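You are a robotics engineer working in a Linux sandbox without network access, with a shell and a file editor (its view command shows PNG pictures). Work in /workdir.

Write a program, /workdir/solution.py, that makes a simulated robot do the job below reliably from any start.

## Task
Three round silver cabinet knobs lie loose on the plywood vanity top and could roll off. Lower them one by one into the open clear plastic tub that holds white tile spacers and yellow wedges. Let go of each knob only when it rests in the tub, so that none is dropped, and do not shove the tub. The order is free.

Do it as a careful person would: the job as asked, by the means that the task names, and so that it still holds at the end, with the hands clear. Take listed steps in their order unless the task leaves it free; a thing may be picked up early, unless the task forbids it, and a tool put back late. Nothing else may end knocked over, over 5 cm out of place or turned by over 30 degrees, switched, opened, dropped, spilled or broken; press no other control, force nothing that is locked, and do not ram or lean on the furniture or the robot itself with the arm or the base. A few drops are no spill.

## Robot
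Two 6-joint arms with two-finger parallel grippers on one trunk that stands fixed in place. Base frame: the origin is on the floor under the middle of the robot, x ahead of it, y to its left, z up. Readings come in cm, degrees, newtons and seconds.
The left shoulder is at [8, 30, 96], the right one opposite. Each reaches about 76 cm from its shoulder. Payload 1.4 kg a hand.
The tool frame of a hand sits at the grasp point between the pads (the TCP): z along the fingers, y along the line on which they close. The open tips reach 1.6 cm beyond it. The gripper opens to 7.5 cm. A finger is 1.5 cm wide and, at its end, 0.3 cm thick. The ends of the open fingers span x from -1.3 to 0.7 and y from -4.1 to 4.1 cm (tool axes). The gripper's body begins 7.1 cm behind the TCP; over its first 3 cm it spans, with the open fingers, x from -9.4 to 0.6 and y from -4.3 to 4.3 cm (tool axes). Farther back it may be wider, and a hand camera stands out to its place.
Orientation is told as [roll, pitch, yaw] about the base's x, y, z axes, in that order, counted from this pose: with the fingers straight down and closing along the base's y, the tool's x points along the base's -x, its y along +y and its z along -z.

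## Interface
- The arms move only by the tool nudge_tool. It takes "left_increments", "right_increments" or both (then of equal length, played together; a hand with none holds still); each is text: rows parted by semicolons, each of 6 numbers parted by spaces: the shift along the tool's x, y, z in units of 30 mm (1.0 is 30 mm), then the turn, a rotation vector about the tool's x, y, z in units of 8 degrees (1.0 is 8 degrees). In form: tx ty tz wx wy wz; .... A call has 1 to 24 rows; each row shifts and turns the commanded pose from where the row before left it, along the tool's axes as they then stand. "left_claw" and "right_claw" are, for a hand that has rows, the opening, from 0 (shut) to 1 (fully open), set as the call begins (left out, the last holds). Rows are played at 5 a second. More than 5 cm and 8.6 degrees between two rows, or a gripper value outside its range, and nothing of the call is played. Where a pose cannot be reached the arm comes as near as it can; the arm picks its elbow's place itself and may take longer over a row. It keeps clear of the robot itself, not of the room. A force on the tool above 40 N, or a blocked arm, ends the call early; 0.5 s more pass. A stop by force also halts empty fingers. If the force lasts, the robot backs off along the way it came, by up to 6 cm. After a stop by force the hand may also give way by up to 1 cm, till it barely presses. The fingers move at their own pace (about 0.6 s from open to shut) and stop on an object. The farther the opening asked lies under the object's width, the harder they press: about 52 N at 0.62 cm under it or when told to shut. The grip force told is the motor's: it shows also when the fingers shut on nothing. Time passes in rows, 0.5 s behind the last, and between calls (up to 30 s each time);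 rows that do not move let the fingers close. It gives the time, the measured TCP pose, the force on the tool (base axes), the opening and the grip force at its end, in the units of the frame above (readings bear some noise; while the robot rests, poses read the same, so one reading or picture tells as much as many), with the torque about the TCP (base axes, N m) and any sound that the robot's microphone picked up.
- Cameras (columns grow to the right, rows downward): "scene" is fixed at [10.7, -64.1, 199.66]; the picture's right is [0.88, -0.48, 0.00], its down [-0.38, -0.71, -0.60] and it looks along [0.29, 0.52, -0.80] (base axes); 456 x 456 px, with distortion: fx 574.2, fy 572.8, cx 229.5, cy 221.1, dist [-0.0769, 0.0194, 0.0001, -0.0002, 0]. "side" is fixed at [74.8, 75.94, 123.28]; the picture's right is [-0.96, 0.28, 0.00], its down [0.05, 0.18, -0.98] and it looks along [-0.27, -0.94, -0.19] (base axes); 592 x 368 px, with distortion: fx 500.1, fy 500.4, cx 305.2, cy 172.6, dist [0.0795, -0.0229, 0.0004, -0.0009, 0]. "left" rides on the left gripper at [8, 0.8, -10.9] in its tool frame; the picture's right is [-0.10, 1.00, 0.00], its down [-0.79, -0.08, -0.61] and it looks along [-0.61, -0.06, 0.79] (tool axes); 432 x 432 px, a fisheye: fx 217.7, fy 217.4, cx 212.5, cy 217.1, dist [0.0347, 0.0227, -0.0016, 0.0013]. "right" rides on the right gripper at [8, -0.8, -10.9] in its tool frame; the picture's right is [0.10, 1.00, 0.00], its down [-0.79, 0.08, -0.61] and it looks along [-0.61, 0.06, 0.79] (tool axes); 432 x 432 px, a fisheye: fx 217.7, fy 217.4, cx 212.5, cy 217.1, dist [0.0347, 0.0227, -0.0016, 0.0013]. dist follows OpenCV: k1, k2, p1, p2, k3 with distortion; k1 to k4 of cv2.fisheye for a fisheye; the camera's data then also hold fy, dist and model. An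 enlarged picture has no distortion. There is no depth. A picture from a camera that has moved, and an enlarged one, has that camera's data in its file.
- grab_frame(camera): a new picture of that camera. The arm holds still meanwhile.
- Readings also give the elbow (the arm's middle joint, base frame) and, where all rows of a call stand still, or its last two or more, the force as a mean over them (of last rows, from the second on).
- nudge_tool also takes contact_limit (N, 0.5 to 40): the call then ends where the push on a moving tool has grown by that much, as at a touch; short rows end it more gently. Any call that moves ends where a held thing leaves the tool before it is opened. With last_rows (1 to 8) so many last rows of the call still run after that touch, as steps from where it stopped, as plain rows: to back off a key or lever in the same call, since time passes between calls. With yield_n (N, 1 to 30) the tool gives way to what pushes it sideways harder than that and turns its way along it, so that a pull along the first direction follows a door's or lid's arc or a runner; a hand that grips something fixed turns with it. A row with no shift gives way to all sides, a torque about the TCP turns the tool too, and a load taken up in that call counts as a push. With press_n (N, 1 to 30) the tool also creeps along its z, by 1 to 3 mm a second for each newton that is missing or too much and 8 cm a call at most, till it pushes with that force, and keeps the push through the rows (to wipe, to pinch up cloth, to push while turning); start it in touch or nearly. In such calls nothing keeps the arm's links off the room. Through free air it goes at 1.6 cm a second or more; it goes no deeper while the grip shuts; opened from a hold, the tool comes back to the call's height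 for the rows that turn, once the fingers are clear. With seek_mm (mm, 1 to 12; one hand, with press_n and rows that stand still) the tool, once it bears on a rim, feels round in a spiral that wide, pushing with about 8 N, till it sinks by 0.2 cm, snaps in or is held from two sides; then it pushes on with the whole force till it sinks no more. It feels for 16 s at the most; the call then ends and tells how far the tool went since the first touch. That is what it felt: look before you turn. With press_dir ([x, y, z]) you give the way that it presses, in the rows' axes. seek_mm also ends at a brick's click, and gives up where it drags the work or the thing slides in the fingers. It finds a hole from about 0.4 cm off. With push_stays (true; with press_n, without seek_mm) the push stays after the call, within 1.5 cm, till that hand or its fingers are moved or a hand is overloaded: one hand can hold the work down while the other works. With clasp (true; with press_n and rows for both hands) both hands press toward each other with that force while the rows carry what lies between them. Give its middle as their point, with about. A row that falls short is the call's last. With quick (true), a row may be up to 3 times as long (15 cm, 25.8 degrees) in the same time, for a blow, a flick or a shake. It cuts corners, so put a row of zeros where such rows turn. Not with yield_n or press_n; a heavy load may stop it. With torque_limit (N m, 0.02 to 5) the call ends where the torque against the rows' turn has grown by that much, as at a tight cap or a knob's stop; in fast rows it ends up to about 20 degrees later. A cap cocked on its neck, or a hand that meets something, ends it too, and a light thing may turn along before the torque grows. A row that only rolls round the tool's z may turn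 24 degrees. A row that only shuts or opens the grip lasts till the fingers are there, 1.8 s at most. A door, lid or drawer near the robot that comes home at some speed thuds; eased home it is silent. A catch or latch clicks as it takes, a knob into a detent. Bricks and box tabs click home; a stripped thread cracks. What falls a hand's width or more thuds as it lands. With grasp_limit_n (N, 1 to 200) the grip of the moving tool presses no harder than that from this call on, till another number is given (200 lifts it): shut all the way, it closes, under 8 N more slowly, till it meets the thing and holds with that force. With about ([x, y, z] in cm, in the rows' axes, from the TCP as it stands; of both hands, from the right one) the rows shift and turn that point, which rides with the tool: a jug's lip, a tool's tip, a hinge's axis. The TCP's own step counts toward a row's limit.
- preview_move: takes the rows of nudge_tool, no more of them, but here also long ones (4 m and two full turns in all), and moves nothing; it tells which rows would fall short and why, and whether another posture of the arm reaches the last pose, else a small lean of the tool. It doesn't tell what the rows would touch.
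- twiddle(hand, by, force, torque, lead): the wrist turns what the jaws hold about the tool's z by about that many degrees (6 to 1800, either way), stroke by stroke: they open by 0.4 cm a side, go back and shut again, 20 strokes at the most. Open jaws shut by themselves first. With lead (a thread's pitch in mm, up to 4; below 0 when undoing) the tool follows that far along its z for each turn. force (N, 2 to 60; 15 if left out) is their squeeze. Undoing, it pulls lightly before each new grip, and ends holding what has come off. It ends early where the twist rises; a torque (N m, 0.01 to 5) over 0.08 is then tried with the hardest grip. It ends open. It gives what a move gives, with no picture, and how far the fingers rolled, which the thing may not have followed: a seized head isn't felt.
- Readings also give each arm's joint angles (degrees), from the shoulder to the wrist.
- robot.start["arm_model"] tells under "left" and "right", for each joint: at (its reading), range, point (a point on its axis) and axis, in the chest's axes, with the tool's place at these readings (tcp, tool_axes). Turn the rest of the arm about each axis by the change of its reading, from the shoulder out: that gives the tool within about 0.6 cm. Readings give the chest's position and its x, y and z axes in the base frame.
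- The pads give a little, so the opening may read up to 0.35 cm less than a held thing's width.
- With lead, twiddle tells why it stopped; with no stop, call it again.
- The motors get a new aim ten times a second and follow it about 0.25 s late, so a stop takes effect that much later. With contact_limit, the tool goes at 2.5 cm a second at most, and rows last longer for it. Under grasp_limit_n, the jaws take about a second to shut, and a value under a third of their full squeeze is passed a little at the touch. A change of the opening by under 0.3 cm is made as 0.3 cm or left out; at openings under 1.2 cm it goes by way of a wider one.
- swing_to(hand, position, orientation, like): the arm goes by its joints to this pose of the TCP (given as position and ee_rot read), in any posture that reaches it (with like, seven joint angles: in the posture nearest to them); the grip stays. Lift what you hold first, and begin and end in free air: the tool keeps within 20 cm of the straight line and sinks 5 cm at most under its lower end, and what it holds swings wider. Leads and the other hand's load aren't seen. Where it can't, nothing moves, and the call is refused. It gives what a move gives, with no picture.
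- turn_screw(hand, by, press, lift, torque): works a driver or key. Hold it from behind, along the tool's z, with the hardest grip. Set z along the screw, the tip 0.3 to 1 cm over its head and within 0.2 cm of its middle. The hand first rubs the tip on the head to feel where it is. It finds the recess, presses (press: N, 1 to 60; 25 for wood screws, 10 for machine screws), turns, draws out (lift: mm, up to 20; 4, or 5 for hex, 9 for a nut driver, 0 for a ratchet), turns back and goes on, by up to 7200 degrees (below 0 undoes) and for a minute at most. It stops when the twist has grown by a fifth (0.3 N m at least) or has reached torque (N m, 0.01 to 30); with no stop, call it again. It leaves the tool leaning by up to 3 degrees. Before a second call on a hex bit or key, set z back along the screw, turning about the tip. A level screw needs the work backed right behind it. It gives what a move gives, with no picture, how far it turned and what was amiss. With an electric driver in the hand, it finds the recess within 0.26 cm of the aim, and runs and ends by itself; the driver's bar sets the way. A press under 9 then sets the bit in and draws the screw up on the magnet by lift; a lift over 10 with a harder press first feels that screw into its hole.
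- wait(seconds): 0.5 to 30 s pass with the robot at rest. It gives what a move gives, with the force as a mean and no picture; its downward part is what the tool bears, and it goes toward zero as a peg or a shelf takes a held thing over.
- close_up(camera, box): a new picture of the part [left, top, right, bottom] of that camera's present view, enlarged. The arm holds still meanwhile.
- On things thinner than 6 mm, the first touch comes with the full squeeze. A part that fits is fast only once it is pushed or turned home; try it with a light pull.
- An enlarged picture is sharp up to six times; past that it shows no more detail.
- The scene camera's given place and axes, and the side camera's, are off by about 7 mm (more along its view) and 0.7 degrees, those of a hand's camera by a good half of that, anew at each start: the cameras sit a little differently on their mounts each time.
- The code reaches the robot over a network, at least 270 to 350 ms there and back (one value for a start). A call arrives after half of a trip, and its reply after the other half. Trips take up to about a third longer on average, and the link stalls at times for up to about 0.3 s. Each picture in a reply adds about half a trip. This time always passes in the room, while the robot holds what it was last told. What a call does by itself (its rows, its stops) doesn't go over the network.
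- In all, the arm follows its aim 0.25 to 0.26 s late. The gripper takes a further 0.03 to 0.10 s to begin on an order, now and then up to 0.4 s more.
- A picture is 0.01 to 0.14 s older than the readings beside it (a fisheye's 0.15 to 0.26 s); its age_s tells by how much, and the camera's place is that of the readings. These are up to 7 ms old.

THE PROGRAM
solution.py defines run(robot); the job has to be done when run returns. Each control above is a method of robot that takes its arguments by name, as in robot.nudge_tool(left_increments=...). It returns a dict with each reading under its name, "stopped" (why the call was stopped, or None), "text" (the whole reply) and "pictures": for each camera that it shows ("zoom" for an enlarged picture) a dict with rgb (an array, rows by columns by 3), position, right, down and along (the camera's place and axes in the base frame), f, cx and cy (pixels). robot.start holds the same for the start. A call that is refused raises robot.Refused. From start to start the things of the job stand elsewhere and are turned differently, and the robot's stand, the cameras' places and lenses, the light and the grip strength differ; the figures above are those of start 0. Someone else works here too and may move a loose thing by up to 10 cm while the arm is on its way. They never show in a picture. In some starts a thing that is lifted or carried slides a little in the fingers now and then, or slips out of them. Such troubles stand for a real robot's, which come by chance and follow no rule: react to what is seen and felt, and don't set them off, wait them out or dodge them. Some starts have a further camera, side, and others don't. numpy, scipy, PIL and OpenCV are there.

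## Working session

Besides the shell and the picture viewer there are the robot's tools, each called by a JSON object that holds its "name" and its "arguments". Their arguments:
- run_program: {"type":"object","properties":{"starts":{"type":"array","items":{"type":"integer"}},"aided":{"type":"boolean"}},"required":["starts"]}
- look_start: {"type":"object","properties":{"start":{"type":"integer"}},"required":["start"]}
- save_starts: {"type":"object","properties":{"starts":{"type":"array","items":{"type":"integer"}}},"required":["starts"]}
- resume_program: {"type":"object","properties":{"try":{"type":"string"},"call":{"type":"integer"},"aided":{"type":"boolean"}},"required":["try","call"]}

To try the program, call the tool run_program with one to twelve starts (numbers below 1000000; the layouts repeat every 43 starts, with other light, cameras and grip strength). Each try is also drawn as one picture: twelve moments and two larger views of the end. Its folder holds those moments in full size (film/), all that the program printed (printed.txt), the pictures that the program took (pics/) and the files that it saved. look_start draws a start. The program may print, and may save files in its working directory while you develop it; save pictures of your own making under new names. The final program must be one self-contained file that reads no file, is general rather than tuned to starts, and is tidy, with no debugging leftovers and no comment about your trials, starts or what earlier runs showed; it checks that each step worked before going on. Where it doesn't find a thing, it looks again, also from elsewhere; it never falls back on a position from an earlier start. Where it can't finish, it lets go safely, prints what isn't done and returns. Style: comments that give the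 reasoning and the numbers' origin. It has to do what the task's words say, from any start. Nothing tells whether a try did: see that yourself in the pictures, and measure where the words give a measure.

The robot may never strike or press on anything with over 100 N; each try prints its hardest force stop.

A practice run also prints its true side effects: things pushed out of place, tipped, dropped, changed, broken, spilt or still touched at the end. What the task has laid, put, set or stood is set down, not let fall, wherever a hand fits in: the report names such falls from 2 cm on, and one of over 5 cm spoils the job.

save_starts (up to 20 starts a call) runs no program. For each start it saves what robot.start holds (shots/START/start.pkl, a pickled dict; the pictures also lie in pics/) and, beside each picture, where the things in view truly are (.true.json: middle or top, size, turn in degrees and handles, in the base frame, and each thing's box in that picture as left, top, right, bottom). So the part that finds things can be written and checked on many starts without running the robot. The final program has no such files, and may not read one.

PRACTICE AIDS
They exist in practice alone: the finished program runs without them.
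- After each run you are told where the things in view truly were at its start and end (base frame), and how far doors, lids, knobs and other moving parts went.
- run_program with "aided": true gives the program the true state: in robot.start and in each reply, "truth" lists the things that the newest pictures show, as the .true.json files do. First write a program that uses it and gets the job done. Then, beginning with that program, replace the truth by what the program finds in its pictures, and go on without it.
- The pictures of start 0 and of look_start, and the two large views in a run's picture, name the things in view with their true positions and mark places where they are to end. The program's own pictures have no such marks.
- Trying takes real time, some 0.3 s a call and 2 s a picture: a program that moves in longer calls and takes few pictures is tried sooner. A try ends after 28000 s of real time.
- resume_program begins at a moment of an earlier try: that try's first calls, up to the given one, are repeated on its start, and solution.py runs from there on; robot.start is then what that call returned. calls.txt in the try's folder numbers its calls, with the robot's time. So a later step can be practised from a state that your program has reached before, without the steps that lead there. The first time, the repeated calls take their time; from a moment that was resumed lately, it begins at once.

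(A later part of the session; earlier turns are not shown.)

```bash
cd /workdir; cat src/b_vision.py
```

```text
# ---------------------------------------------------------------------------------------- pictures


class View:
    """A camera at a pose, with the picture that it took there."""

    def __init__(self, picture, pose=None):
        self.picture = picture
        self.rgb = np.asarray(picture["rgb"], np.float32)
        self.size = np.array(self.rgb.shape[1::-1])
        axes = np.transpose([picture[name] for name in ("right", "down", "along")])
        self.pose = pose or Pose(picture["position"], Rotation.from_matrix(axes).as_matrix())
        self.focal = np.array([picture["f"], picture.get("fy", picture["f"])])
        self.centre = np.array([picture["cx"], picture["cy"]])
        self.fisheye = picture.get("model") == "fisheye"
        # Only the radial terms count: the tangential ones move no pixel by a tenth of its width.
        dist = picture.get("dist")
        self.dist = [0] * 4 if dist is None else list(dist[:4]) if self.fisheye else [dist[0], dist[1], dist[4], 0]

    def stretch(self, radius):
        return np.polyval(self.dist[::-1] + [1], np.minimum(radius, 1.5) ** 2)

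    def project(self, points):
        c = self.pose.local(points)
        aside = np.hypot(c[..., 0], c[..., 1]) + 1e-9
        radius = np.arctan2(aside, c[..., 2]) if self.fisheye else aside / np.maximum(c[..., 2], 1e-3)
        return self.centre + self.focal * c[..., :2] * (radius * self.stretch(radius) / aside)[..., None]

    def rays(self, pixels):
        d = (pixels - self.centre) / self.focal
        seen = radius = np.linalg.norm(d, axis=-1) + 1e-9
        for _ in range(8):
            radius = seen / self.stretch(radius)
        angle = radius if self.fisheye else np.arctan(radius)
        ray = np.concatenate([d * (np.sin(angle) / seen)[..., None], np.cos(angle)[..., None]], axis=-1)
        return ray @ self.pose.axes.T

    def shows(self, pixels):
        inside = np.all((pixels > 2) & (pixels < self.size - 3), axis=-1)
        if self.fisheye:  # its corners are black
            inside &= np.linalg.norm(pixels - self.centre, axis=-1) < 1.12 * self.focal[0]
        return inside

    def scale(self, point):
        """Pixels per cm at that point."""
        across = 0.5 * unit(np.cross(point - self.pose.at, self.pose.axes[:, 1]))
        return float(np.linalg.norm(self.project(point + across) - self.project(point - across)))

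    def tints(self):
        """Redness, warmth and light. As logarithms of ratios the first two ignore shade and exposure."""
        r, g, b = np.moveaxis(np.log(cv2.GaussianBlur(self.rgb, (0, 0), 0.6) + 10), -1, 0)
        return r - g, g - b, g

    def yellow(self):
        # Before scaling: wood -0.15, white 0, the cloth 0.4, wedges 1.1 and about 0.5 where they shine.
        redness, warmth, _ = self.tints()
        return np.clip((warmth - 1.5 * redness - 0.1) / 0.9, 0, 1) * np.clip((redness + 0.1) / 0.1, 0, 1)

    def green(self):
        # The lid has a redness of -0.1 to -0.35 and a warmth of 0.4; blue things have less warmth.
        redness, warmth, _ = self.tints()
        return np.clip(np.minimum(0.02 - redness, warmth - 0.05) / 0.15, 0, 1)

    def from_above(self, image, level):
        """The image laid out on a level over the work area, and which of its cells are in view."""
        pixels = self.project(np.dstack([GRID, np.full(GRID.shape[:2], level)]))
        seen = self.shows(pixels)
        return sample(image, np.where(seen[..., None], pixels, -5)), seen


CELL = 0.25
GRID = np.stack(np.meshgrid(*[np.arange(low, high, CELL) for low, high in WORK_AREA], indexing="ij"), axis=-1)


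def sample(image, pixels):
    maps = pixels.astype(np.float32).reshape(-1, pixels.shape[-2], 2)
    return cv2.remap(image, maps, None, cv2.INTER_LINEAR).reshape(pixels.shape[:-1] + image.shape[2:])


def contrast(plan, stencil, turn=0.0):
    """For each cell: the plan's mean over a stencil's inside, less its mean over the surround."""
    span = np.arange(-9, 9.01, CELL)
    xy = np.stack(np.meshgrid(span, span, indexing="ij"), axis=-1) @ turned("Z", turn)[:2, :2]
    inside, around = stencil(xy)
    kernel = inside / inside.sum() - around / around.sum()
    return cv2.filter2D(plan, -1, kernel, borderType=cv2.BORDER_CONSTANT)


def best_match(plan, stencil):
    """Where, and turned how, a stencil that is alike after half a turn fits best; and how well."""
    turns = np.arange(0, 180, 5)
    scores = np.array([contrast(plan, stencil, turn) for turn in turns])
    k, i, j = np.unravel_index(scores.argmax(), scores.shape)
    return Pose.standing(*GRID[i, j], turns[k]), scores.max()


class Edges:
    """How sharply an image changes across a given direction, softly limited to 0..1.

    With one channel the image has to fall in that direction; with more, any change counts."""

    def __init__(self, image, blur, weak):
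        image = cv2.GaussianBlur(np.atleast_3d(image), (0, 0), blur)
        self.slopes = [np.atleast_3d(cv2.Sobel(image, -1, *order, scale=blur / 8)) for order in ((1, 0), (0, 1))]
        self.weak = weak

    def across(self, pixels, normals):
        """The change across the direction, and the change along the edge."""
        gx, gy = (sample(slope, pixels) for slope in self.slopes)
        nx, ny = normals[..., :1].astype(np.float32), normals[..., 1:].astype(np.float32)
        across, along = gx * nx + gy * ny, gx * ny - gy * nx
        if across.shape[-1] == 1:
            return np.maximum(-across[..., 0], 0), np.abs(along[..., 0])
        return np.linalg.norm(across, axis=-1), np.linalg.norm(along, axis=-1)


def by_score(match):
    return match[1]


class Shape:
    """A rigid thing that is found by laying its outline on a picture's edges."""

    middle = np.zeros(3)
    weak = 1.0  # an edge of this slope counts half

    def __init__(self, view):
        self.view = view
        self.image = self.feature()

    def feature(self):
        """The image in which the thing has edges."""
        raise NotImplementedError

    def outline(self, eye):
        """Edge points seen from that eye and their tangents, in own coordinates."""
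        raise NotImplementedError

    def drawn(self, pose):
        """The outline's points in the room and in the picture, and its normals in the picture."""
        points, tangents = self.outline(pose.local(self.view.pose.at))
        pixels = self.view.project(pose.place(points))
        along = unit(self.view.project(pose.place(points + 0.02 * tangents)) - pixels)
        return pose.place(points), pixels, np.c_[-along[:, 1], along[:, 0]]

    def agreement(self, edges, pixels, normals):
        """0 to 1 for each point of an outline: whether it lies on an edge that runs its way."""
        across, along = edges.across(pixels, normals)
        return np.maximum(across - along, 0) / (across + self.weak)

    def score(self, pose):
        """The agreement in the outline's weakest directions; a straight edge or a corner lacks some."""
        _, pixels, normals = self.drawn(pose)
        edges = Edges(self.image, max(1.0, 0.05 * self.view.scale(pose.place(self.middle))), self.weak)
        sectors = (np.degrees(np.arctan2(normals[:, 1], normals[:, 0])) // 30 % 6).astype(int)
        sums = np.bincount(sectors, self.agreement(edges, pixels, normals), 6)
        return float(np.sort(sums / np.maximum(np.bincount(sectors, minlength=6), 1))[:3].mean())

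    def search(self, poses, reach, ranges=(1.0,)):
        """The poses, best first, each slid across the view by up to reach and tried at several ranges."""
        eye = self.view.pose.at
        scale = self.view.scale(poses[0].place(self.middle))
        edges = Edges(self.image, max(1.0, 0.06 * scale), self.weak)
        steps = np.arange(-reach * scale, reach * scale, max(1.0, 0.07 * scale))
        shifts = np.stack(combinations(steps, steps), axis=-1)

        def slid(pose, share):
            middle = eye + share * (pose.place(self.middle) - eye)
            trial = pose.moved(middle - pose.place(self.middle))
            _, pixels, normals = self.drawn(trial)
            scores = self.agreement(edges, pixels + shifts[:, None], normals).mean(axis=1)
            ray = self.view.rays(self.view.project(middle) + shifts[scores.argmax()])
            return trial.moved(eye + ray * np.linalg.norm(middle - eye) - middle), scores.max()

        trials = [max((slid(pose, share) for share in ranges), key=by_score) for pose in poses]
        return [pose for pose, _ in sorted(trials, key=by_score, reverse=True)]

    def fit(self, pose, reaches, shift, tilt, turn):
        """Refine the pose on edges that lie within ever shorter reach of the outline.

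        shift, tilt and turn say how far the given pose may be off. Also gives the share of the
        outline in view that ends on an edge."""
        scale = self.view.scale(pose.place(self.middle))
        # Neighbouring points share their errors, so each counts as if it were 0.15 cm off.
        prior = np.diag((0.15 * scale / np.r_[[shift] * 3, np.radians([tilt, tilt, turn])]) ** 2)
        total = np.zeros(6)
        for reach in reaches:
            span = max(1.5, reach * scale)
            edges = Edges(self.image, max(0.8, 0.025 * scale, 0.15 * span), self.weak)
            points, pixels, normals = self.drawn(pose)
            steps = np.linspace(-span, span, 25)
            slope, _ = edges.across(pixels[:, None] + steps[:, None] * normals[:, None], normals[:, None])
            peak = np.argmax(slope * np.exp(-((steps / span) ** 2)), axis=1)
            crest = (np.abs(steps - steps[peak, None]) <= max(1.0, span / 11)) * slope**4 + 1e-15
            offsets = crest @ steps / crest.sum(axis=1)
            strength = slope[np.arange(len(peak)), peak]
            strength = strength / (strength + self.weak) * self.view.shows(pixels)

            middle = pose.place(self.middle)
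            motions = list(SQUARE) + [np.cross(axis, points - middle) for axis in pose.axes.T]
            jacobian = np.transpose([dot(self.view.project(points + m / 1e3) - pixels, normals) * 1e3 for m in motions])
            step = np.zeros(6)
            for tolerance in (0.5, 0.5, 0.25, 0.25, 0.25):
                weights = strength / (1 + ((offsets - jacobian @ step) / max(0.5, tolerance * span)) ** 2)
                weighted = jacobian.T * weights
                step = np.linalg.solve(weighted @ jacobian + prior, weighted @ offsets - prior @ total)
            total += step
            pose = pose.turned_about(middle, spun(pose.axes @ step[3:])).moved(step[:3])
        on_edge = np.abs(offsets - jacobian @ step) < max(0.8, 0.5 * span)
        return pose, float(np.mean(strength * on_edge) / max(self.view.shows(pixels).mean(), 0.6))


class KnobShape(Shape):
    middle = KNOB_MIDDLE
    weak = 2.0

    def feature(self):
        # The metal mirrors its surroundings, so neither the colour nor the sign of an edge is known.
        return cv2.cvtColor(self.view.rgb / 255, cv2.COLOR_RGB2Lab) * np.float32([1, 1.5, 1.5])

    def outline(self, eye):
        sight = unit(eye - self.middle)
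        profile = np.vstack([(0, 0), KNOB_PROFILE, (0, KNOB_PROFILE[-1, 1])])
        facets = np.diff(profile, axis=0)
        facing = math.atan2(sight[1], sight[0])
        points, tangents = [], []
        for k, (radius, height) in enumerate(KNOB_PROFILE):
            angle = facing + 0.05 + np.linspace(-np.pi, np.pi, int(20 * radius) + 8, endpoint=False)
            out = np.c_[np.cos(angle), np.sin(angle), 0 * angle]
            below, above = (dz * out @ sight - dr * sight[2] > 0 for dr, dz in facets[k : k + 2])
            # Rings 2 and 4 are soft bends, which show only as part of the silhouette.
            shown = below ^ above if k in (2, 4) else below | above
            points.append(radius * out[shown] + height * UP)
            tangents.append(np.cross(UP, out[shown]))
        for start, (dr, dz) in zip(KNOB_PROFILE[1:-1], facets[2:-1]):
            cosine = dr * sight[2] / (dz * math.hypot(*sight[:2]) + 1e-9)
            if abs(cosine) < 0.95:
                count = int(math.hypot(dr, dz) / 0.18)
                radius, height = (start + np.outer((np.arange(count) + 0.5) / count, (dr, dz))).T
                for angle in facing + np.array([1, -1]) * math.acos(cosine):
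                    out = np.array([math.cos(angle), math.sin(angle), 0])
                    points.append(np.outer(radius, out) + np.outer(height, UP))
                    tangents.append(np.tile(unit(dr * out + dz * UP), (count, 1)))
        points, tangents = np.vstack(points), np.vstack(tangents)
        ray = points[:, None] + np.arange(0.1, 3.5, 0.1)[:, None] * sight
        solid = np.interp(ray[..., 2], KNOB_PROFILE[:, 1], KNOB_PROFILE[:, 0], left=0, right=0)
        clear = np.all(np.hypot(ray[..., 0], ray[..., 1]) > solid - 0.02, axis=1)
        return points[clear], tangents[clear]


class FingerShape(Shape):
    """The last 2 cm of the wide open fingers, in the hand's frame."""

    middle = np.array([-0.7, 0.0, -1.0])
    weak = 0.15

    def feature(self):
        return -np.log(self.view.rgb.max(axis=2) + 12)

    def outline(self, eye):
        lines = [((-1.12, 0, 0), (-2.5, 0, -1.55), 10), ((0.16, 0.57, -2), (0, 0.3, 0), 10), ((0, 0.23, 0), (0, 0.12, 0), 6)]
        points, tangents = [], []
        for side in (1, -1):
            for start, end, count in lines:
                start, end = ((np.array(p) + [0, WIDEST / 2, 0]) * [1, side, 1] for p in (start, end))
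                points.append(start + np.outer((np.arange(count) + 0.5) / count, end - start))
                tangents.append(np.tile(side * unit(end - start), (count, 1)))
        return np.vstack(points), np.vstack(tangents)


def wedge_poses():
    return [Pose([x, y, SPACER_TOP], turned("Z", turn)) for x, y, turn in WEDGES]


def wedge_thickness(x):
    return np.interp(x, [-WEDGE_HALF[0], WEDGE_HALF[0]], WEDGE_ENDS)


def fill_height(points):
    """The height of the tub's contents under the points, all in the tub's frame."""
    height = np.full(points.shape[:-1], SPACER_TOP)
    for wedge in wedge_poses():
        local = wedge.local(points)
        height += np.all(np.abs(local[..., :2]) < WEDGE_HALF, axis=-1) * wedge_thickness(local[..., 0])
    return height


class TubShape(Shape):
    """The clear tub hardly shows, so it is found by the silhouette of the yellow wedges in it."""

    middle = np.array([0.0, 0.0, SPACER_TOP + 0.7])
    weak = 0.06

    def __init__(self, view, knobs):
        super().__init__(view)
        self.knobs = knobs  # in the tub's frame; they hide some of the outline

    def feature(self):
        return self.view.yellow()

    @staticmethod
    def stencil(xy):
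        block = rounded_rectangle(xy, np.array([4.5, 5.75]), 0)
        stripes = np.abs((xy[..., 1] + 1.2) % 2.4 - 1.2) < WEDGE_HALF[1]
        return (block < 0) & stripes, ((block > 0.4) & (block < 2.2)) | ((block < 0) & ~stripes)

    @staticmethod
    def covered(eye, points):
        """Whether the rays from the eye through the points meet a wedge."""
        slope = (WEDGE_ENDS[1] - WEDGE_ENDS[0]) / (2 * WEDGE_HALF[0])
        faces = np.array([(1, 0, 0), (-1, 0, 0), (0, 1, 0), (0, -1, 0), (0, 0, -1), (-slope, 0, 1)])
        levels = np.r_[np.repeat(WEDGE_HALF, 2), 0, np.mean(WEDGE_ENDS)]
        hit = np.zeros(len(points), bool)
        for wedge in wedge_poses():
            closing = (points - eye) @ wedge.axes @ faces.T + 1e-12
            crossing = (levels - faces @ wedge.local(eye)) / closing
            hit |= np.where(closing < 0, crossing, 0).max(axis=1) < np.where(closing > 0, crossing, np.inf).min(axis=1)
        return hit

    def outline(self, eye):
        top = np.array([(-1, -1), (1, -1), (1, 1), (-1, 1)]) * WEDGE_HALF
        corners = np.r_[np.c_[top, np.zeros(4)], np.c_[top, wedge_thickness(top[:, 0])]]
        pairs = [pair for k in range(4) for pair in ((k, (k + 1) % 4), (4 + k, 4 + (k + 1) % 4), (k, 4 + k))]
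        points, tangents = [], []
        for wedge in wedge_poses():
            for start, end in wedge.place(corners)[np.array(pairs)]:
                # The short ends alone fix the place along the wedges, so they get more points per cm.
                count = min(14, int(np.linalg.norm(end - start) / 0.3))
                points.append(start + np.outer((np.arange(count) + 0.5) / max(count, 1), end - start))
                tangents.append(np.tile(unit(end - start), (count, 1)))
        points, tangents = np.vstack(points), np.vstack(tangents)
        aside = unit(np.cross(points - eye, tangents))
        left, right = (self.covered(eye, points + s * 0.03 * aside) for s in (1, -1))
        # Gaps under 0.2 cm wide blur away.
        outward = np.where(right, 1, -1)[:, None]
        keep = (left ^ right) & ~self.covered(eye, points + 0.2 * outward * aside)
        for knob in self.knobs:
            keep &= np.linalg.norm(np.cross(knob.place(KNOB_MIDDLE) - eye, unit(points - eye)), axis=1) > KNOB_RADIUS
        return points[keep], (outward * tangents)[keep]


def stands(thing):
    return thing.axes[2, 2] > 0.5


def resting(seen):
    """The nearest pose in which a thing rests on the vanity: upright, or a knob that has toppled."""
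    if stands(seen):
        return Pose.standing(*seen.at[:2], bearing(seen.axes[:, 0]))
    slant = min(KNOB_SLANTS[1:], key=lambda slant: abs(math.cos(math.radians(slant)) - seen.axes[2, 2]))
    return toppled(seen, bearing(seen.axes[:, 2]), slant)


def toppled(knob, heading, slant):
    """The knob turned about its middle, and set on the vanity."""
    axes = turned("ZY", heading, slant)
    knob = Pose(knob.place(KNOB_MIDDLE) - axes @ KNOB_MIDDLE, axes)
    return knob.moved(UP * (TOP - lowest_point(knob)))


def lowest_point(knobs):
    """The height of the lowest point of knobs in any attitude."""
    upright = knobs.axes[..., 2, 2, None]
    rings = KNOB_PROFILE[:, 1] * upright - KNOB_PROFILE[:, 0] * np.sqrt(np.maximum(1 - upright**2, 0))
    return knobs.at[..., 2] + rings.min(axis=-1)


def on_vanity(view, seen, middle):
    """A far thing's range is better told by the vanity's height than by its size in the picture."""
    ray = seen.place(middle) - view.pose.at
    return resting(seen.moved(ray * (resting(seen).place(middle) - seen.place(middle))[2] / ray[2]))


def match_knob(view, guesses, reach, ranges=(1.0,)):
    """The knob within reach of one of the guesses in a close-up, and the quality of the match."""
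    shape = KnobShape(view)

    def refined(start):
        knob, _ = shape.fit(start, (0.3, 0.2, 0.12, 0.08, 0.08), shift=1, tilt=6, turn=0.01)
        return knob, shape.score(knob)

    # The search is coarse in range, so a guess that is already good may end better without it.
    best = max(map(refined, shape.search(guesses, reach, ranges)[:4] + guesses[:1]), key=by_score)
    return max(best, refined(best[0]), key=by_score)


def attitudes(knob):
    """A knob at the same place on the vanity, in all the ways that it can rest."""
    on_face, on_side, on_stem = KNOB_SLANTS
    ways = [(0, on_face), (0, on_stem)] + [(heading, on_side) for heading in range(0, 360, 10)]
    return [toppled(knob, *way) for way in ways]


def match_tub(view, guesses, knobs, tilt):
    """The tub, with these knobs in it, near one of the guesses; and the quality of the match."""
    shape = TubShape(view, knobs)
    fits = [shape.fit(pose, (1.2, 0.8, 0.5, 0.3, 0.2, 0.15), shift=2, tilt=tilt, turn=10) for pose in guesses]
    fits.append(shape.fit(guesses[0], (0.4, 0.3, 0.2, 0.15), shift=2, tilt=tilt, turn=10))
    return max(fits, key=by_score)


def guess_tub(view, known):
    """The tub roughly, by its block of wedges, in each quarter turn that is near the one known."""
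    plan, _ = view.from_above(view.yellow(), TOP + TubShape.middle[2])
    tub, score = best_match(plan, TubShape.stencil)
    if score < 0.2:  # the wedges score 0.3 to 0.75, the yellow cloth up to 0.13
        return []
    turns = [tub @ Pose(np.zeros(3), turned("Z", turn)) for turn in (0, 90, 180, 270)]
    return [tub for tub in turns if known is None or tub.angle_to(known) <= 91]


def tub_stayed(view, tub):
    """Whether wedges show within the tub's rim and none outside it, however they are shifted or hidden."""
    plan, _ = view.from_above(view.yellow(), TOP + TubShape.middle[2])
    beyond = rounded_rectangle((GRID - tub.at[:2]) @ tub.axes[:2, :2], TUB_HALF, TUB_CORNER)
    area = (plan > 0.6) * CELL**2
    note("stayed", area[beyond < 0].sum(), area[(beyond > 0) & (beyond < 10)].sum())
    # They cover 85 square cm, and a move by 2.5 cm puts about 4 of them beyond the rim.
    return area[beyond < 0].sum() > 3 and area[(beyond > 0) & (beyond < 10)].sum() < 1.5


def find_box(view):
    """The screw box, by the green frame of its lid."""

    def stencil(xy):
        d = rounded_rectangle(xy, BOX_HALF, 0)
        return (d < 0) & (d > -0.9), ((d > 1) & (d < 2.5)) | ((d < -1.8) & (d > -3))

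    plan, _ = view.from_above(view.green(), TOP + BOX_HEIGHT)
    return best_match(plan, stencil)


def knob_candidates(view):
    """Places where a knob-sized blob differs from the wood around it, likeliest first."""

    def stencil(xy):
        r = np.linalg.norm(xy, axis=-1)
        return r < 1.4, (r > 2.3) & (r < 3.3)

    plan, seen = view.from_above(np.dstack(view.tints()), TOP + KNOB_MIDDLE[2])
    redness, warmth, light = np.moveaxis(plan, -1, 0)
    wood = np.float32((redness > 0.2) & (warmth > 0.15) & (warmth < 0.7) & (light > 4.3))
    nearby = cv2.GaussianBlur(wood, (0, 0), 3 / CELL)
    ground = cv2.GaussianBlur(plan * wood[..., None], (0, 0), 3 / CELL) / (nearby[..., None] + 1e-6)
    # The metal is about 0.2 less tinted than the wood, or darker.
    odd = np.clip(np.linalg.norm(np.maximum(ground - plan, 0) / np.float32([0.2, 0.2, 0.8]), axis=-1), 0, 1)
    # Its highlights tell a knob from the corner of a big, evenly dark or white thing.
    window = (int(2 / CELL),) * 2
    sparkle = np.sqrt(np.maximum(cv2.blur(light**2, window) - cv2.blur(light, window) ** 2, 0))
    score = contrast(odd, stencil) * np.clip(sparkle / 0.35, 0.3, 1) * (nearby > 0.2) * seen
    peaks = (score == maximum_filter(score, int(3 / CELL))) & (score > 0.2)
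    return [Pose.standing(x, y) for x, y in GRID[peaks][np.argsort(-score[peaks])]]
```

```bash
cd /workdir; cat src/c_arm.py src/d_plan.py
```

```text
# ---------------------------------------------------------------------------------------- arms

SOFT_GRIP = 14  # N; if the pads miss the rim, a hard squeeze would shoot the knob away
FIRM_GRIP = 38  # N; the pads' corners alone hold the rim, so a jolt must not move it
SCENE_DOUBT = 3.5  # the scene camera's 7 mm and 0.7 degrees, some 130 cm away, plus the arm's own error
ARM_DOUBT = 1.5  # how far the arm's error changes from one posture to another
JOINT_MARGIN = 4  # degrees kept from the joints' stops
REACH_MARGIN = 0.5  # kept from full stretch, for the corrections that are still to come


class Setback(Exception):
    """A step did not work out; the job goes on from a fresh look."""


class Linkage:
    """An arm's joints in closed form: a turret, three hinges in one plane, a sideways swing and a roll."""

    JOINTS = [0, 1, 3, 4, 5, 6]  # the third of the seven that are told never moves

    def __init__(self, model, chest):
        axis, point = np.array(model["axis"]), np.array(model["point"]) + chest
        hand = Pose(chest + model["tcp"], np.transpose(model["tool_axes"])) @ Pose(TIP, SQUARE)
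        wrist = point[6] + axis[6] * ((point[5] - point[6]) @ axis[6])
        ahead = np.cross(axis[1], UP)
        self.base = point[0]
        self.shoulder = (point[1] - self.base) @ ahead, point[1][2]
        self.lengths = np.linalg.norm(np.diff([point[1], point[3], point[4], wrist], axis=0), axis=1)
        self.wrist = hand.local(wrist)
        self.limits = np.array(model["range"])[self.JOINTS].T + [[JOINT_MARGIN], [-JOINT_MARGIN]]
        swing_sign = -(axis[5] @ ahead) * (hand.axes[:, 0] @ ahead)
        self.signs = np.sign([axis[0] @ UP, 1, 1, 1, swing_sign, axis[6] @ hand.axes[:, 2]])
        self.zero = np.zeros(6)
        self.zero = np.array(model["at"])[self.JOINTS] - self.solve(Pose.stack([hand]))[0][0]

    def solve(self, hands):
        """For each pose: the joint angles, the reach to spare, and points along the forearm and wrist."""
        wrist = hands.place(self.wrist)
        x, y, z = np.moveaxis(hands.axes, -1, 0)
        ahead = unit((wrist - self.base) * [1, 1, 0])
        across = np.cross(UP, ahead)

        def along(pitch):
            return ahead * np.sin(pitch)[:, None] + UP * np.cos(pitch)[:, None]

        upper, fore, last = self.lengths
        pitch = np.arctan2(dot(z, ahead), z[:, 2]) % (2 * np.pi)
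        link = along(pitch)
        hinge = wrist - last * link
        out, up = dot(hinge - self.base, ahead) - self.shoulder[0], hinge[:, 2] - self.shoulder[1]
        span = np.hypot(out, up)
        bend = np.arccos(np.clip((span**2 - upper**2 - fore**2) / (2 * upper * fore), -1, 1))
        lift = np.arctan2(out, up) - np.arctan2(fore * np.sin(bend), upper + fore * np.cos(bend))
        swing_axis = np.cross(across, link)
        swing = np.arcsin(np.clip(dot(z, across), -1, 1))
        roll = np.arctan2(-dot(y, swing_axis), dot(x, swing_axis))
        angles = np.c_[np.arctan2(ahead[:, 1], ahead[:, 0]), lift, bend, pitch - lift - bend, swing, roll]
        points = [hinge - back * along(lift + bend) for back in (0, 4, 8, 12, 16)]
        points += [wrist - 4 * link, wrist - 6 * swing_axis, wrist - 6 * swing_axis - 3 * link]
        return np.degrees(angles) * self.signs + self.zero, upper + fore - span, np.stack(points, axis=1)

    def raised(self, hands, lift):
        """The poses lifted by the shoulder alone. Near full stretch a truly upright path would swing
        three joints by degrees for each centimetre, and their unequal lags make the hand jump."""
        ahead = unit((hands.place(self.wrist) - self.base) * [1, 1, 0])
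        pivot = (self.base + self.shoulder[0] * ahead) * [1, 1, 0] + self.shoulder[1] * UP
        out, up = dot(hands.at - pivot, ahead), hands.at[..., 2] - self.shoulder[1]
        angle = np.arcsin(np.clip((up + lift) / np.hypot(out, up), -1, 1)) - np.arctan2(up, out)
        return Pose(pivot, spun(np.cross(ahead, UP) * angle[..., None])) @ hands.moved(-pivot)

    def within_stretch(self, hands):
        """The poses, leaning by up to 4 degrees more where the arm would else be too short."""
        axes = hands.axes.copy()
        for _ in range(8):
            short = self.solve(Pose(hands.at, axes))[1] < 0.15
            axes[short] = axes[short] @ turned("Y", -0.5)
        return Pose(hands.at, axes)


def hand_balls(opening, held=None):
    """The hand and its load as rows of x, y, z and radius, from the robot's description and pictures."""
    z = np.linspace(0, -8.7, 13)
    near = np.interp(-z, [0, 2.9, 6.1, 8.7], [0, 0.25, 0.9, -0.1])
    far = np.interp(-z, [0, 4.1, 6.6], [-1.12, -4.9, -9.7])
    inner = np.full_like(z, opening / 2)
    outer = inner + np.interp(-z, [0, 2, 6.6], [0.3, 0.57, 2.2])
    edges = ((near, inner), (near, outer), (far, outer))
    fingers = [np.c_[x, side * y, z, 0 * z] for side in (1, -1) for x, y in edges]
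    corners = list(itertools.product([-0.1], [-4.3, 0, 4.3], [-8.7, -9.7, -10.7, -11.7], [0]))
    body = list(itertools.product([-8.7, -5.2, -1.7], [-2.9, 0, 2.9], [-10.2], [1.6]))
    motor = [(-5.1, 0, z, 3) for z in (-12.6, -15.1, -17.6)]
    camera = [(x, 0, -13.7, 0.8) for x in (-0.7, 0.8, 2.3, 3.8, 5.3)] + [(7.7, y, -12.9, 1.6) for y in (-0.8, 0.8)]
    load = [] if held is None else [[*held.place(KNOB_MIDDLE), KNOB_RADIUS]]
    return np.vstack(fingers + [corners, body, motor, camera] + load)


class Camera:
    """One of the robot's cameras, as it stands."""

    def __init__(self, robot, name):
        self.robot, self.name = robot, name
        self.lens = robot.start["pictures"][name]

    def take(self, shot):
        return View(shot())

    def whole_view(self):
        return View(self.lens)

    def look(self):
        return self.take(lambda: self.robot.grab_frame(camera=self.name)["pictures"][self.name])

    def close_up(self, point, radius):
        """An enlarged picture of what lies within the radius of the point."""
        view = self.whole_view()
        half = min(radius * view.scale(point), view.size.min() / 2 - 1)
        middle = np.clip(view.project(point), half, view.size - half)
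        box = [int(edge) for edge in (*(middle - half), *(middle + half))]
        return self.take(lambda: self.robot.close_up(camera=self.name, box=box)["pictures"]["zoom"])


class Arm(Camera):
    """An arm with its hand camera. Its poses are the motors' readings, corrected by what it has seen."""

    def __init__(self, robot, name):
        super().__init__(robot, name)
        self.linkage = Linkage(robot.start["arm_model"][name], np.array(robot.start["chest position"]))
        self.offset, self.twist, self.doubt = np.zeros(3), SQUARE, SCENE_DOUBT
        self.read(robot.start)
        self.command = self.reading
        self.told_mount = self.mount = self.reading.inverse() @ View(self.lens).pose
        self.held = None  # the pose in the hand of the knob that it grips
        # At the gate the hand is drawn back from the vanity; at home it is out of the scene camera's way too.
        self.gate, self.home = self.outstretched(15, 23, 6.5, 5), self.outstretched(60, 24, 6.5, 5)

    def outstretched(self, outwards, length, height, tilt):
        heading = outwards * np.sign(self.linkage.base[1])
        x, y, _ = self.linkage.base + turned("Z", heading) @ [length, 0, 0]
        return Pose([x, y, TOP + height], aimed(heading, tilt))

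    def read(self, reply):
        axes = Rotation.from_euler("xyz", reply[f"{self.name}_ee_rot"], degrees=True).as_matrix() @ DOWN
        self.reading = Pose(reply[f"{self.name}_position"] + axes @ TIP, axes)
        self.width = reply[f"{self.name}_gripper_width"]

    @property
    def hand(self):
        return Pose(self.reading.at + self.offset, self.reading.axes @ self.twist)

    @property
    def lead(self):
        """How far the command runs ahead of the soft joints."""
        return self.command.at - self.reading.at

    def as_read(self, hands):
        return Pose(hands.at - self.offset, hands.axes @ self.twist.T)

    def reaches(self, hands, margin=REACH_MARGIN):
        angles, spare, _ = self.linkage.solve(self.as_read(hands))
        low, high = self.linkage.limits
        off_own_arm = np.linalg.norm((hands.at - self.linkage.base)[:, :2], axis=1) > 19
        return off_own_arm & (spare > margin) & np.all((angles > low) & (angles < high), axis=1)

    def balls(self, hands, shape):
        """Middles and radii of balls that cover the hand, given as its shape, and the forearm."""
        links = self.linkage.solve(self.as_read(hands))[2] + self.offset
        return np.hstack([hands.place(shape[:, :3]), links]), np.r_[shape[:, 3], [4.0] * links.shape[1]]

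    def play(self, rows, **options):
        text = "; ".join(" ".join(f"{value:.5f}" for value in row) for row in rows)
        try:
            reply = self.robot.nudge_tool(**{f"{self.name}_increments": text}, **options)
        except self.robot.Refused as refusal:
            self.command = self.reading
            raise Setback(f"a move of the {self.name} arm was refused: {refusal}") from refusal
        self.read(reply)
        cut_short = reply["stopped"] or ("out of reach" in reply["text"] and "out of reach")
        if cut_short:
            self.command = self.reading
        # A knob is 1.6 cm wide at the least, and the pads give 0.35.
        if self.held is not None and (self.width < 0.9 or "left the tool" in str(cut_short)):
            self.held = None
            raise Setback("a knob slipped out of the fingers")
        if cut_short:
            raise Setback(f"the {self.name} arm stopped: {cut_short}")

    def drive(self, command, step):
        """Lead the command along a line, a step and 4 degrees a row."""
        line = self.linkage.within_stretch(self.command.line_to(command, step, 4))
        tcp = Pose.stack([self.command, *line[1:]]) @ Pose(-TIP, SQUARE)
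        back = np.swapaxes(tcp.axes[:-1], 1, 2)
        shifts = (back @ np.diff(tcp.at, axis=0)[..., None])[..., 0]
        turns = Rotation.from_matrix(back @ tcp.axes[1:]).as_rotvec(degrees=True)
        self.command = line[-1]
        for rows in np.array_split(np.c_[shifts / 3, turns / 8], math.ceil(len(turns) / 24)):
            self.play(rows)

    def move(self, hand, step=1.0):
        """The command keeps its lead: upwards against the sag, and on short ways against friction too."""
        short = np.linalg.norm((hand.at - self.hand.at)[:2]) < 3
        command = self.as_read(hand).moved(short * self.lead * [1, 1, 0])
        self.drive(self.linkage.raised(command, max(self.lead[2], 0)), step)

    def shift(self, change):
        self.drive(self.linkage.raised(self.command.moved(change * [1, 1, 0]), change[2]), 0.5)

    def settle(self, point, tolerance):
        """The soft joints stop short of the command, so lead it on until the hand is at the point."""
        for _ in range(5):
            error = point - self.hand.at
            # More than 2.5 cm of lead is no longer friction and sag: something is in the way.
            if np.linalg.norm(error) < tolerance or np.linalg.norm(self.lead + 0.8 * error) > 2.5:
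                break
            self.shift(0.8 * error)

    def open(self, width):
        self.held = None
        self.play(np.zeros((2, 6)), **{f"{self.name}_claw": min(width / WIDEST, 1.0)})

    def shut(self, force):
        self.play(np.zeros((3, 6)), grasp_limit_n=force, **{f"{self.name}_claw": 0.0})

    def take(self, shot):
        """A picture is up to 0.26 s older than its camera's place, so it counts only once the arm rests."""
        for _ in range(4):
            picture, before = shot(), self.reading
            self.reading = View(picture).pose @ self.told_mount.inverse()
            if np.linalg.norm(self.reading.at - before.at) < 0.15:
                break
        return View(picture, self.hand @ self.mount)

    def whole_view(self):
        return View(self.lens, self.hand @ self.mount)

    def find_fingers(self):
        """Measure the camera's place against the open fingertips; it is told up to 2 cm wrong."""
        shape = FingerShape(self.close_up(self.hand.place(FingerShape.middle), 5.5))
        fingers = shape.search([self.hand], 1.4, np.arange(0.88, 1.13, 0.02))[0]
        fingers, quality = shape.fit(fingers, (0.15, 0.1, 0.08), shift=1, tilt=0.01, turn=0.01)
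        if quality < 0.4:  # 0.6 with all edges in sight, 0.15 by chance
            return False
        self.mount = fingers.inverse() @ shape.view.pose
        return True

    def learn(self, seen, expected=None):
        """Correct the hand's pose by a thing that rests on the vanity, and give the thing's own pose.

        The thing's height tells the hand's. If it stands, its slant tells the hand's slant. If it is
        expected at a place, the difference is put down to the hand, as far as that is in doubt; but
        a much greater one means that the thing has been moved."""
        if stands(seen):
            upright = spun(0.8 * np.cross(seen.axes[:, 2], UP))  # a part of it is the fit's own noise
            seen = seen.turned_about(self.hand.at, upright)
            self.twist = self.reading.axes.T @ upright @ self.hand.axes
        thing = resting(seen)
        change = UP * (thing.at - seen.at)
        if expected is not None:
            aside = (expected.place(KNOB_MIDDLE) - thing.place(KNOB_MIDDLE)) * [1, 1, 0]
            if np.linalg.norm(aside) < self.doubt + 1:
                aside = limited(aside, self.doubt)
                thing, change, self.doubt = thing.moved(aside), change + aside, 0.0
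        self.offset = self.offset + change
        return thing


# ---------------------------------------------------------------------------------------- planning

PICK_OPENING = 4.6  # 0.7 cm to spare on either side of a knob's head
PICK_HOVER = 6.0  # from this high the hand camera sees a knob well, and the fingers clear it by 3.5 cm
PICK_TILT = 40  # about what it takes to reach into the tub, so that the knob lands nearly level
RELEASE_OPENING = 3.8  # no wider, to keep off the tub's walls and the other knobs
RIM_HOVER = 3.0  # a knob crosses the tub's rim so high: the stretched arm sags by up to 1.4 cm
KNOB_SPACING = 3.7  # between knobs in the tub: a head's width and a finger
BERTH = 2.7  # so far from the tub's lip and the box a knob can be lifted with a centimetre to spare
ROOMY = 2.5  # more clearance than this is worth nothing more
TIGHT = 0.1  # and less than this is no way to go
STROKE = 3.0  # a pushed knob stays on the pad for so long

Plan = namedtuple("Plan", "hand hover score")
Push = namedtuple("Push", "axes way strokes score")


class Room:
    """What the hands have to keep clear of. The cloth and the mask are too low and far back to matter."""

    def __init__(self):
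        self.tub = self.box = None
        self.loose = []  # knobs on the vanity
        self.stowed = []  # knobs in the tub, in its frame

    def inside_tub(self, points):
        """How far the points lie within the rim, seen from above."""
        if self.tub is None:
            return np.full(np.shape(points)[:-1], -np.inf)
        return -rounded_rectangle(self.tub.local(points)[..., :2], TUB_HALF, TUB_CORNER)

    def off_tub(self, points):
        return -self.inside_tub(points) - TUB_LIP

    def off_box(self, points):
        return rounded_rectangle(self.box.local(points)[..., :2], BOX_HALF, 0.5)

    def berth(self, point):
        """The shift that takes a point beside the tub or the box to where a hand can go straight up."""
        if self.tub is None or self.inside_tub(point) > 0:
            return np.zeros(3)
        return way_out(self.off_tub, point, BERTH) + way_out(self.off_box, point, BERTH)

    def around(self, knob):
        """The room as it is taken to be when that knob is fetched.

        A knob that touches a wall leaves the fingers next to no room, and the errors of measurement
        would often leave none. So walls count as at least half a centimetre off the knob."""
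        room, middle = copy.copy(self), knob.place(KNOB_WAIST)
        room.loose = [other for other in self.loose if other is not knob]
        wanted = KNOB_WIDTH / 2 + 0.5
        overhang = TUB_LIP - TUB_WALL + TUB_DRAFT * (TUB_HEIGHT - 1)
        room.tub = self.tub.moved(-way_out(self.off_tub, middle, wanted - overhang))
        room.box = self.box.moved(-way_out(self.off_box, middle, wanted))
        return room

    def clearance(self, arm, hands, shape):
        """For each pose, the smallest gap between the arm and anything else."""
        points, radii = arm.balls(hands, shape)
        height = points[..., 2] - TOP
        inside = self.inside_tub(points) - TUB_DRAFT * np.maximum(TUB_HEIGHT - height, 0)
        thickness = np.interp(TUB_HEIGHT - height - radii, [1, 2.5], [TUB_LIP, TUB_WALL])
        # Down among the spacers the tub is solid.
        off_wall = np.maximum(np.where(height < SPACER_TOP / 2, -np.inf, inside), -inside - thickness)
        gaps = np.where(radii > 0, height, np.inf)  # the fingers are meant to come down to the top
        for aside, top in ((off_wall, TUB_HEIGHT), (self.off_box(points), BOX_HEIGHT)):
            gaps = np.minimum(gaps, np.hypot(np.maximum(aside, 0), np.maximum(height - top, 0)))
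        # Brushing a knob does less harm than touching the tub or the box, so 1.2 cm less will do.
        for knob in self.loose + [self.tub @ knob for knob in self.stowed]:
            gaps = np.minimum(gaps, np.linalg.norm(points - knob.place(KNOB_MIDDLE), axis=-1) - KNOB_RADIUS + 1.2)
        return np.min(gaps - radii, axis=1)


def rate_descents(arm, room, hands, lift, shape, aside=0.0):
    """For each pose a hover above it, and the worth of the clearance on the way down; -inf if there is none."""
    hovers = arm.linkage.raised(hands, lift).moved(aside)
    usable = arm.reaches(hands) & arm.reaches(hovers)
    gaps = np.where(usable, ROOMY, -np.inf)
    for share in (0, 0.3, 0.65, 1):
        usable &= gaps > TIGHT
        if usable.any():
            on_the_way = hands[usable].towards(hovers[usable], share)
            gaps[usable] = np.minimum(gaps[usable], room.clearance(arm, on_the_way, shape))
    # The hand's place is known to about 0.4 cm, so the first 0.7 cm of clearance count double.
    return hovers, np.where(gaps > TIGHT, np.minimum(gaps, 2 * gaps - 0.7), -np.inf)


def endwise(knob, axes=SQUARE):
    """Whether hands with these axes close more along the knob's axis than across it."""
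    return np.abs(axes[..., 1] @ knob.axes[:, 2]) > 0.66


def grip_point(knob, axes=SQUARE):
    """Where the pads take a knob: across its rim, or by its two flat ends. Anywhere else it tapers, and slips."""
    return np.where(endwise(knob, axes)[..., None], knob.place(KNOB_WAIST), knob.place(KNOB_RIM))


def grip_pose(knob, axes):
    """The hand with the knob between its pads. The tips go down to the vanity, or 1 cm under the grip.

    Seen from the side a finger ends in a square corner; the knob goes to the middle of its width."""
    point = grip_point(knob, axes)
    depth = np.minimum(point[..., 2:] - TOP, 1.0)
    fingers = axes[..., 2]
    ahead = np.clip(depth / np.tan(2 * np.arccos(-fingers[..., 2:])), -0.3, 0.3)
    return Pose(point - depth * UP - ahead * unit(fingers * [1, 1, 0]), axes)


def plan_pick(arm, room, knob, axes=None):
    """The best way for the arm to come down on a knob; with these axes, if any are given."""
    straight = bearing(knob.at - arm.linkage.base)
    turn, tilt = combinations(np.arange(-90, 91, 7.5), np.arange(10, 56, 2.5))
    costs = 0.005 * np.abs(turn) + 0.015 * np.abs(tilt - PICK_TILT) if axes is None else 0
    hands = grip_pose(knob, aimed(straight + turn, tilt) if axes is None else axes[None])
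    aside = room.berth(knob.place(KNOB_WAIST))
    hovers, gaps = rate_descents(arm, room.around(knob), hands, PICK_HOVER, hand_balls(PICK_OPENING), aside)
    # Closing askew on a lying knob would spin it away.
    across = np.abs(hands.axes[:, :, 1] @ knob.axes[:, 2])
    along = np.abs(np.cross(hands.axes[:, :, 1], UP) @ knob.axes[:, 2])
    scores = gaps - costs - 6 * np.minimum(across, along) ** 2
    best = scores.argmax()
    return Plan(hands[best], hovers[best], scores[best])


def plan_lookout(arm, room, hover, backs):
    """A pose at one of these distances behind the hover, where the doubt in the hand's place can do no harm."""
    back, lift, turn = combinations(backs, [0, 3, 6], [0, -40, 40])
    away = turned("Z", turn) @ unit(hover.axes[:, 2] * [-1, -1, 0])
    poses = Pose(hover.at + back[:, None] * away + np.outer(lift, UP), np.tile(hover.axes, (len(back), 1, 1)))
    gaps = room.clearance(arm, poses, hand_balls(arm.width, arm.held))
    enough = np.minimum(gaps, max(arm.doubt, ARM_DOUBT) + 0.7)
    return poses[np.argmax(np.where(arm.reaches(poses), enough, -np.inf))]


def plan_push(arm, taker, room, knob):
    """How the arm can slide a knob along the vanity, with the flat of a finger, to where the taker gets it."""
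    side = np.sign(taker.linkage.base[1] - arm.linkage.base[1])
    rest = room.around(knob)
    # The front edge is not seen, but the box stands back from it, so its middle marks safe ground.
    nearest = min(knob.at[0] - 1, room.box.at[0] - 2)
    best = Push(None, None, 0, -np.inf)
    for heading in range(-45, 46, 15):
        way = side * turned("Z", heading)[:, 1]
        axes = aimed(heading, np.arange(15, 51, 5))
        gaps = np.full(len(axes), ROOMY)
        for strokes in range(7):
            pushed = knob.moved(strokes * STROKE * way)
            _, here = rate_descents(arm, rest, grip_pose(pushed, axes), PICK_HOVER, hand_balls(PICK_OPENING + 1))
            gaps = np.minimum(gaps, here)
            if pushed.at[0] < nearest or gaps.max() < best.score or np.isinf(gaps.max()):
                break
            # The knob may stop a centimetre short.
            score = min(gaps.max(), plan_pick(taker, rest, pushed.moved(-way)).score) - 0.1 * strokes
            if strokes and score > best.score:
                best = Push(axes[gaps.argmax()], way, strokes, score)
    return best


def support_height(spots):
    """How high a knob first touches at spots in the tub's frame: on the highest point under its head."""
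    under = turned("Z", np.arange(0, 360, 30)) @ [KNOB_WIDTH / 2, 0, 0]
    return fill_height(spots[..., None, :] + under).max(axis=-1)


def unsteadiness(spots):
    """How much a knob would upset the loose wedges, as a cost in cm of clearance.

    Neighbours slope opposite ways, so the steps between them grow towards the ends. A knob stands
    flat on a thick end, if it keeps off the edge. Over a thin end it pries the neighbours apart."""
    wedges = Pose.stack(wedge_poses())
    nearest = wedges[np.abs(spots[:, 1:2] - wedges.at[:, 1]).argmin(axis=1)]
    along, across, _ = np.einsum("ni,nij->jn", spots - nearest.at, nearest.axes)
    return np.where(along < 0, -0.3 * along, 0.12 * along * (np.abs(across) > 0.5))


# Spots on the wedges where a knob may be set down, in the tub's frame.
SPOTS = np.stack(combinations(np.arange(-3.75, 3.8, 0.75), np.arange(-4.8, 4.9, 0.8), [0.0]), axis=-1)
SPOTS[:, 2] = support_height(SPOTS)


def plan_drops(arm, room, held, spots):
    """For each of the spots, the best way to set down a knob that is held so."""
    turn, tilt = combinations(np.arange(-50, 51, 10), np.arange(25, 68, 1.5))
    axes = aimed(bearing(room.tub.at - arm.linkage.base) + turn, tilt)
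    knobs = Pose(np.zeros((len(axes), 3)), axes) @ held
    undersides = np.c_[knobs.place(KNOB_MIDDLE)[:, :2], lowest_point(knobs)]
    places = room.tub.place(spots)[:, None] - undersides
    hands = Pose(places.reshape(-1, 3), np.tile(axes, (len(spots), 1, 1)))
    lift = np.repeat(TUB_HEIGHT + RIM_HOVER - spots[:, 2], len(axes))
    hovers, gaps = rate_descents(arm, room, hands, lift, hand_balls(RELEASE_OPENING, held))
    # A knob that lands on an edge sinks flat when it is let go: the less of that, the better.
    slant = np.abs(np.degrees(np.arccos(np.clip(knobs.axes[:, 2, 2, None], -1, 1))) - KNOB_SLANTS).min(axis=1)
    # The last 1.5 cm of the arm's reach are the least steady.
    gaps -= 0.2 * np.clip(1.5 - arm.linkage.solve(arm.as_read(hands))[1], 0, 1)
    scores = gaps.reshape(len(spots), -1) - 0.003 * np.abs(turn) - 0.015 * slant - unsteadiness(spots)[:, None]
    for knob in room.stowed:
        scores -= crowding(spots, knob.place(KNOB_MIDDLE))[:, None]
    best = np.arange(len(spots)) * len(axes) + scores.argmax(axis=1)
    return Plan(hands[best], hovers[best], scores.max(axis=1))


def crowding(one, other):
    return 1.5 * np.maximum(KNOB_SPACING - np.linalg.norm((one - other)[..., :2], axis=-1), 0)


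def allot(ratings):
    """One of the SPOTS for each knob, given how each rates them, such that the worst off does best."""
    choices = combinations(*[np.argsort(-rating)[:60] for rating in ratings])
    scores = np.array([np.maximum(rating[spots], -9) for rating, spots in zip(ratings, choices)])
    worth = scores.min(axis=0) + 0.3 * scores.mean(axis=0)
    for one, other in itertools.combinations(choices, 2):
        worth -= crowding(SPOTS[one], SPOTS[other])
    return [spots[worth.argmax()] for spots in choices]


def plan_route(arm, room, goal):
    """Straight legs from the hand to the goal, by way of the gate or of poses above and behind the two."""
    start, shape = arm.hand, hand_balls(arm.width, arm.held)
    ends = Pose.stack([start, goal])
    lift, back, side, end = combinations([0, 2, 5, 9, 15], [0, 5, 10, 16, 22], [-6, 0, 6], [0, 1])
    outward = unit((ends.at - arm.linkage.base) * [1, 1, 0])[end]
    lift = lift + ends.at[:, 2].max() - ends.at[end, 2]
    shifts = np.outer(lift, UP) - back[:, None] * outward + side[:, None] * np.cross(UP, outward)
    behind = Pose.stack([arm.gate, *ends[end].moved(shifts)])
    # Lifting by the shoulder alone takes no more reach than the end itself, however little that has to spare.
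    lift, end = combinations([3, 6, 9, 12, 16, 22], [0, 1])
    above = arm.linkage.raised(ends[end], lift)
    vias = Pose.stack([*behind[arm.reaches(behind)], *above[arm.reaches(above, -1)]])
    usable = room.clearance(arm, vias, shape) > 1
    if arm.held is not None:  # a knob is not carried out over the floor
        usable &= vias.at[:, 0] > ends.at[:, 0].min() - 1
    nodes = Pose.stack([start, goal, *vias[usable]])
    wanted = 1.5 + max(arm.doubt, ARM_DOUBT)
    least = min(0.3, room.clearance(arm, ends, shape).min() - 0.1)
    spare = min(0.0, arm.linkage.solve(arm.as_read(ends))[1].min()) - 0.2

    def surcharge(one, other):
        leg = nodes[one].line_to(nodes[other], 1.0, 4)
        gaps = room.clearance(arm, leg, shape)
        if gaps.min() < least or not arm.reaches(leg, spare)[1:].all():
            return np.inf
        return 2 * np.sum(np.maximum(wanted - gaps, 0) ** 2)

    # Legs are costed by length and turn first, and for clearance only once the best route uses them.
    costs = 3 + np.linalg.norm(nodes.at[:, None] - nodes.at, axis=-1) + 0.1 * nodes[:, None].angle_to(nodes)
    checked = set()
    while True:
        totals, following = dijkstra(costs, indices=1, return_predecessors=True)
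        if not np.isfinite(totals[0]):
            raise Setback(f"the {arm.name} arm has no clear way")
        route = [0]
        while route[-1] != 1:
            route.append(following[route[-1]])
        fresh = set(zip(route, route[1:])) - checked
        if not fresh:
            return nodes[route[1:]]
        for one, other in fresh:
            costs[other, one] += surcharge(one, other)
        checked |= fresh
```

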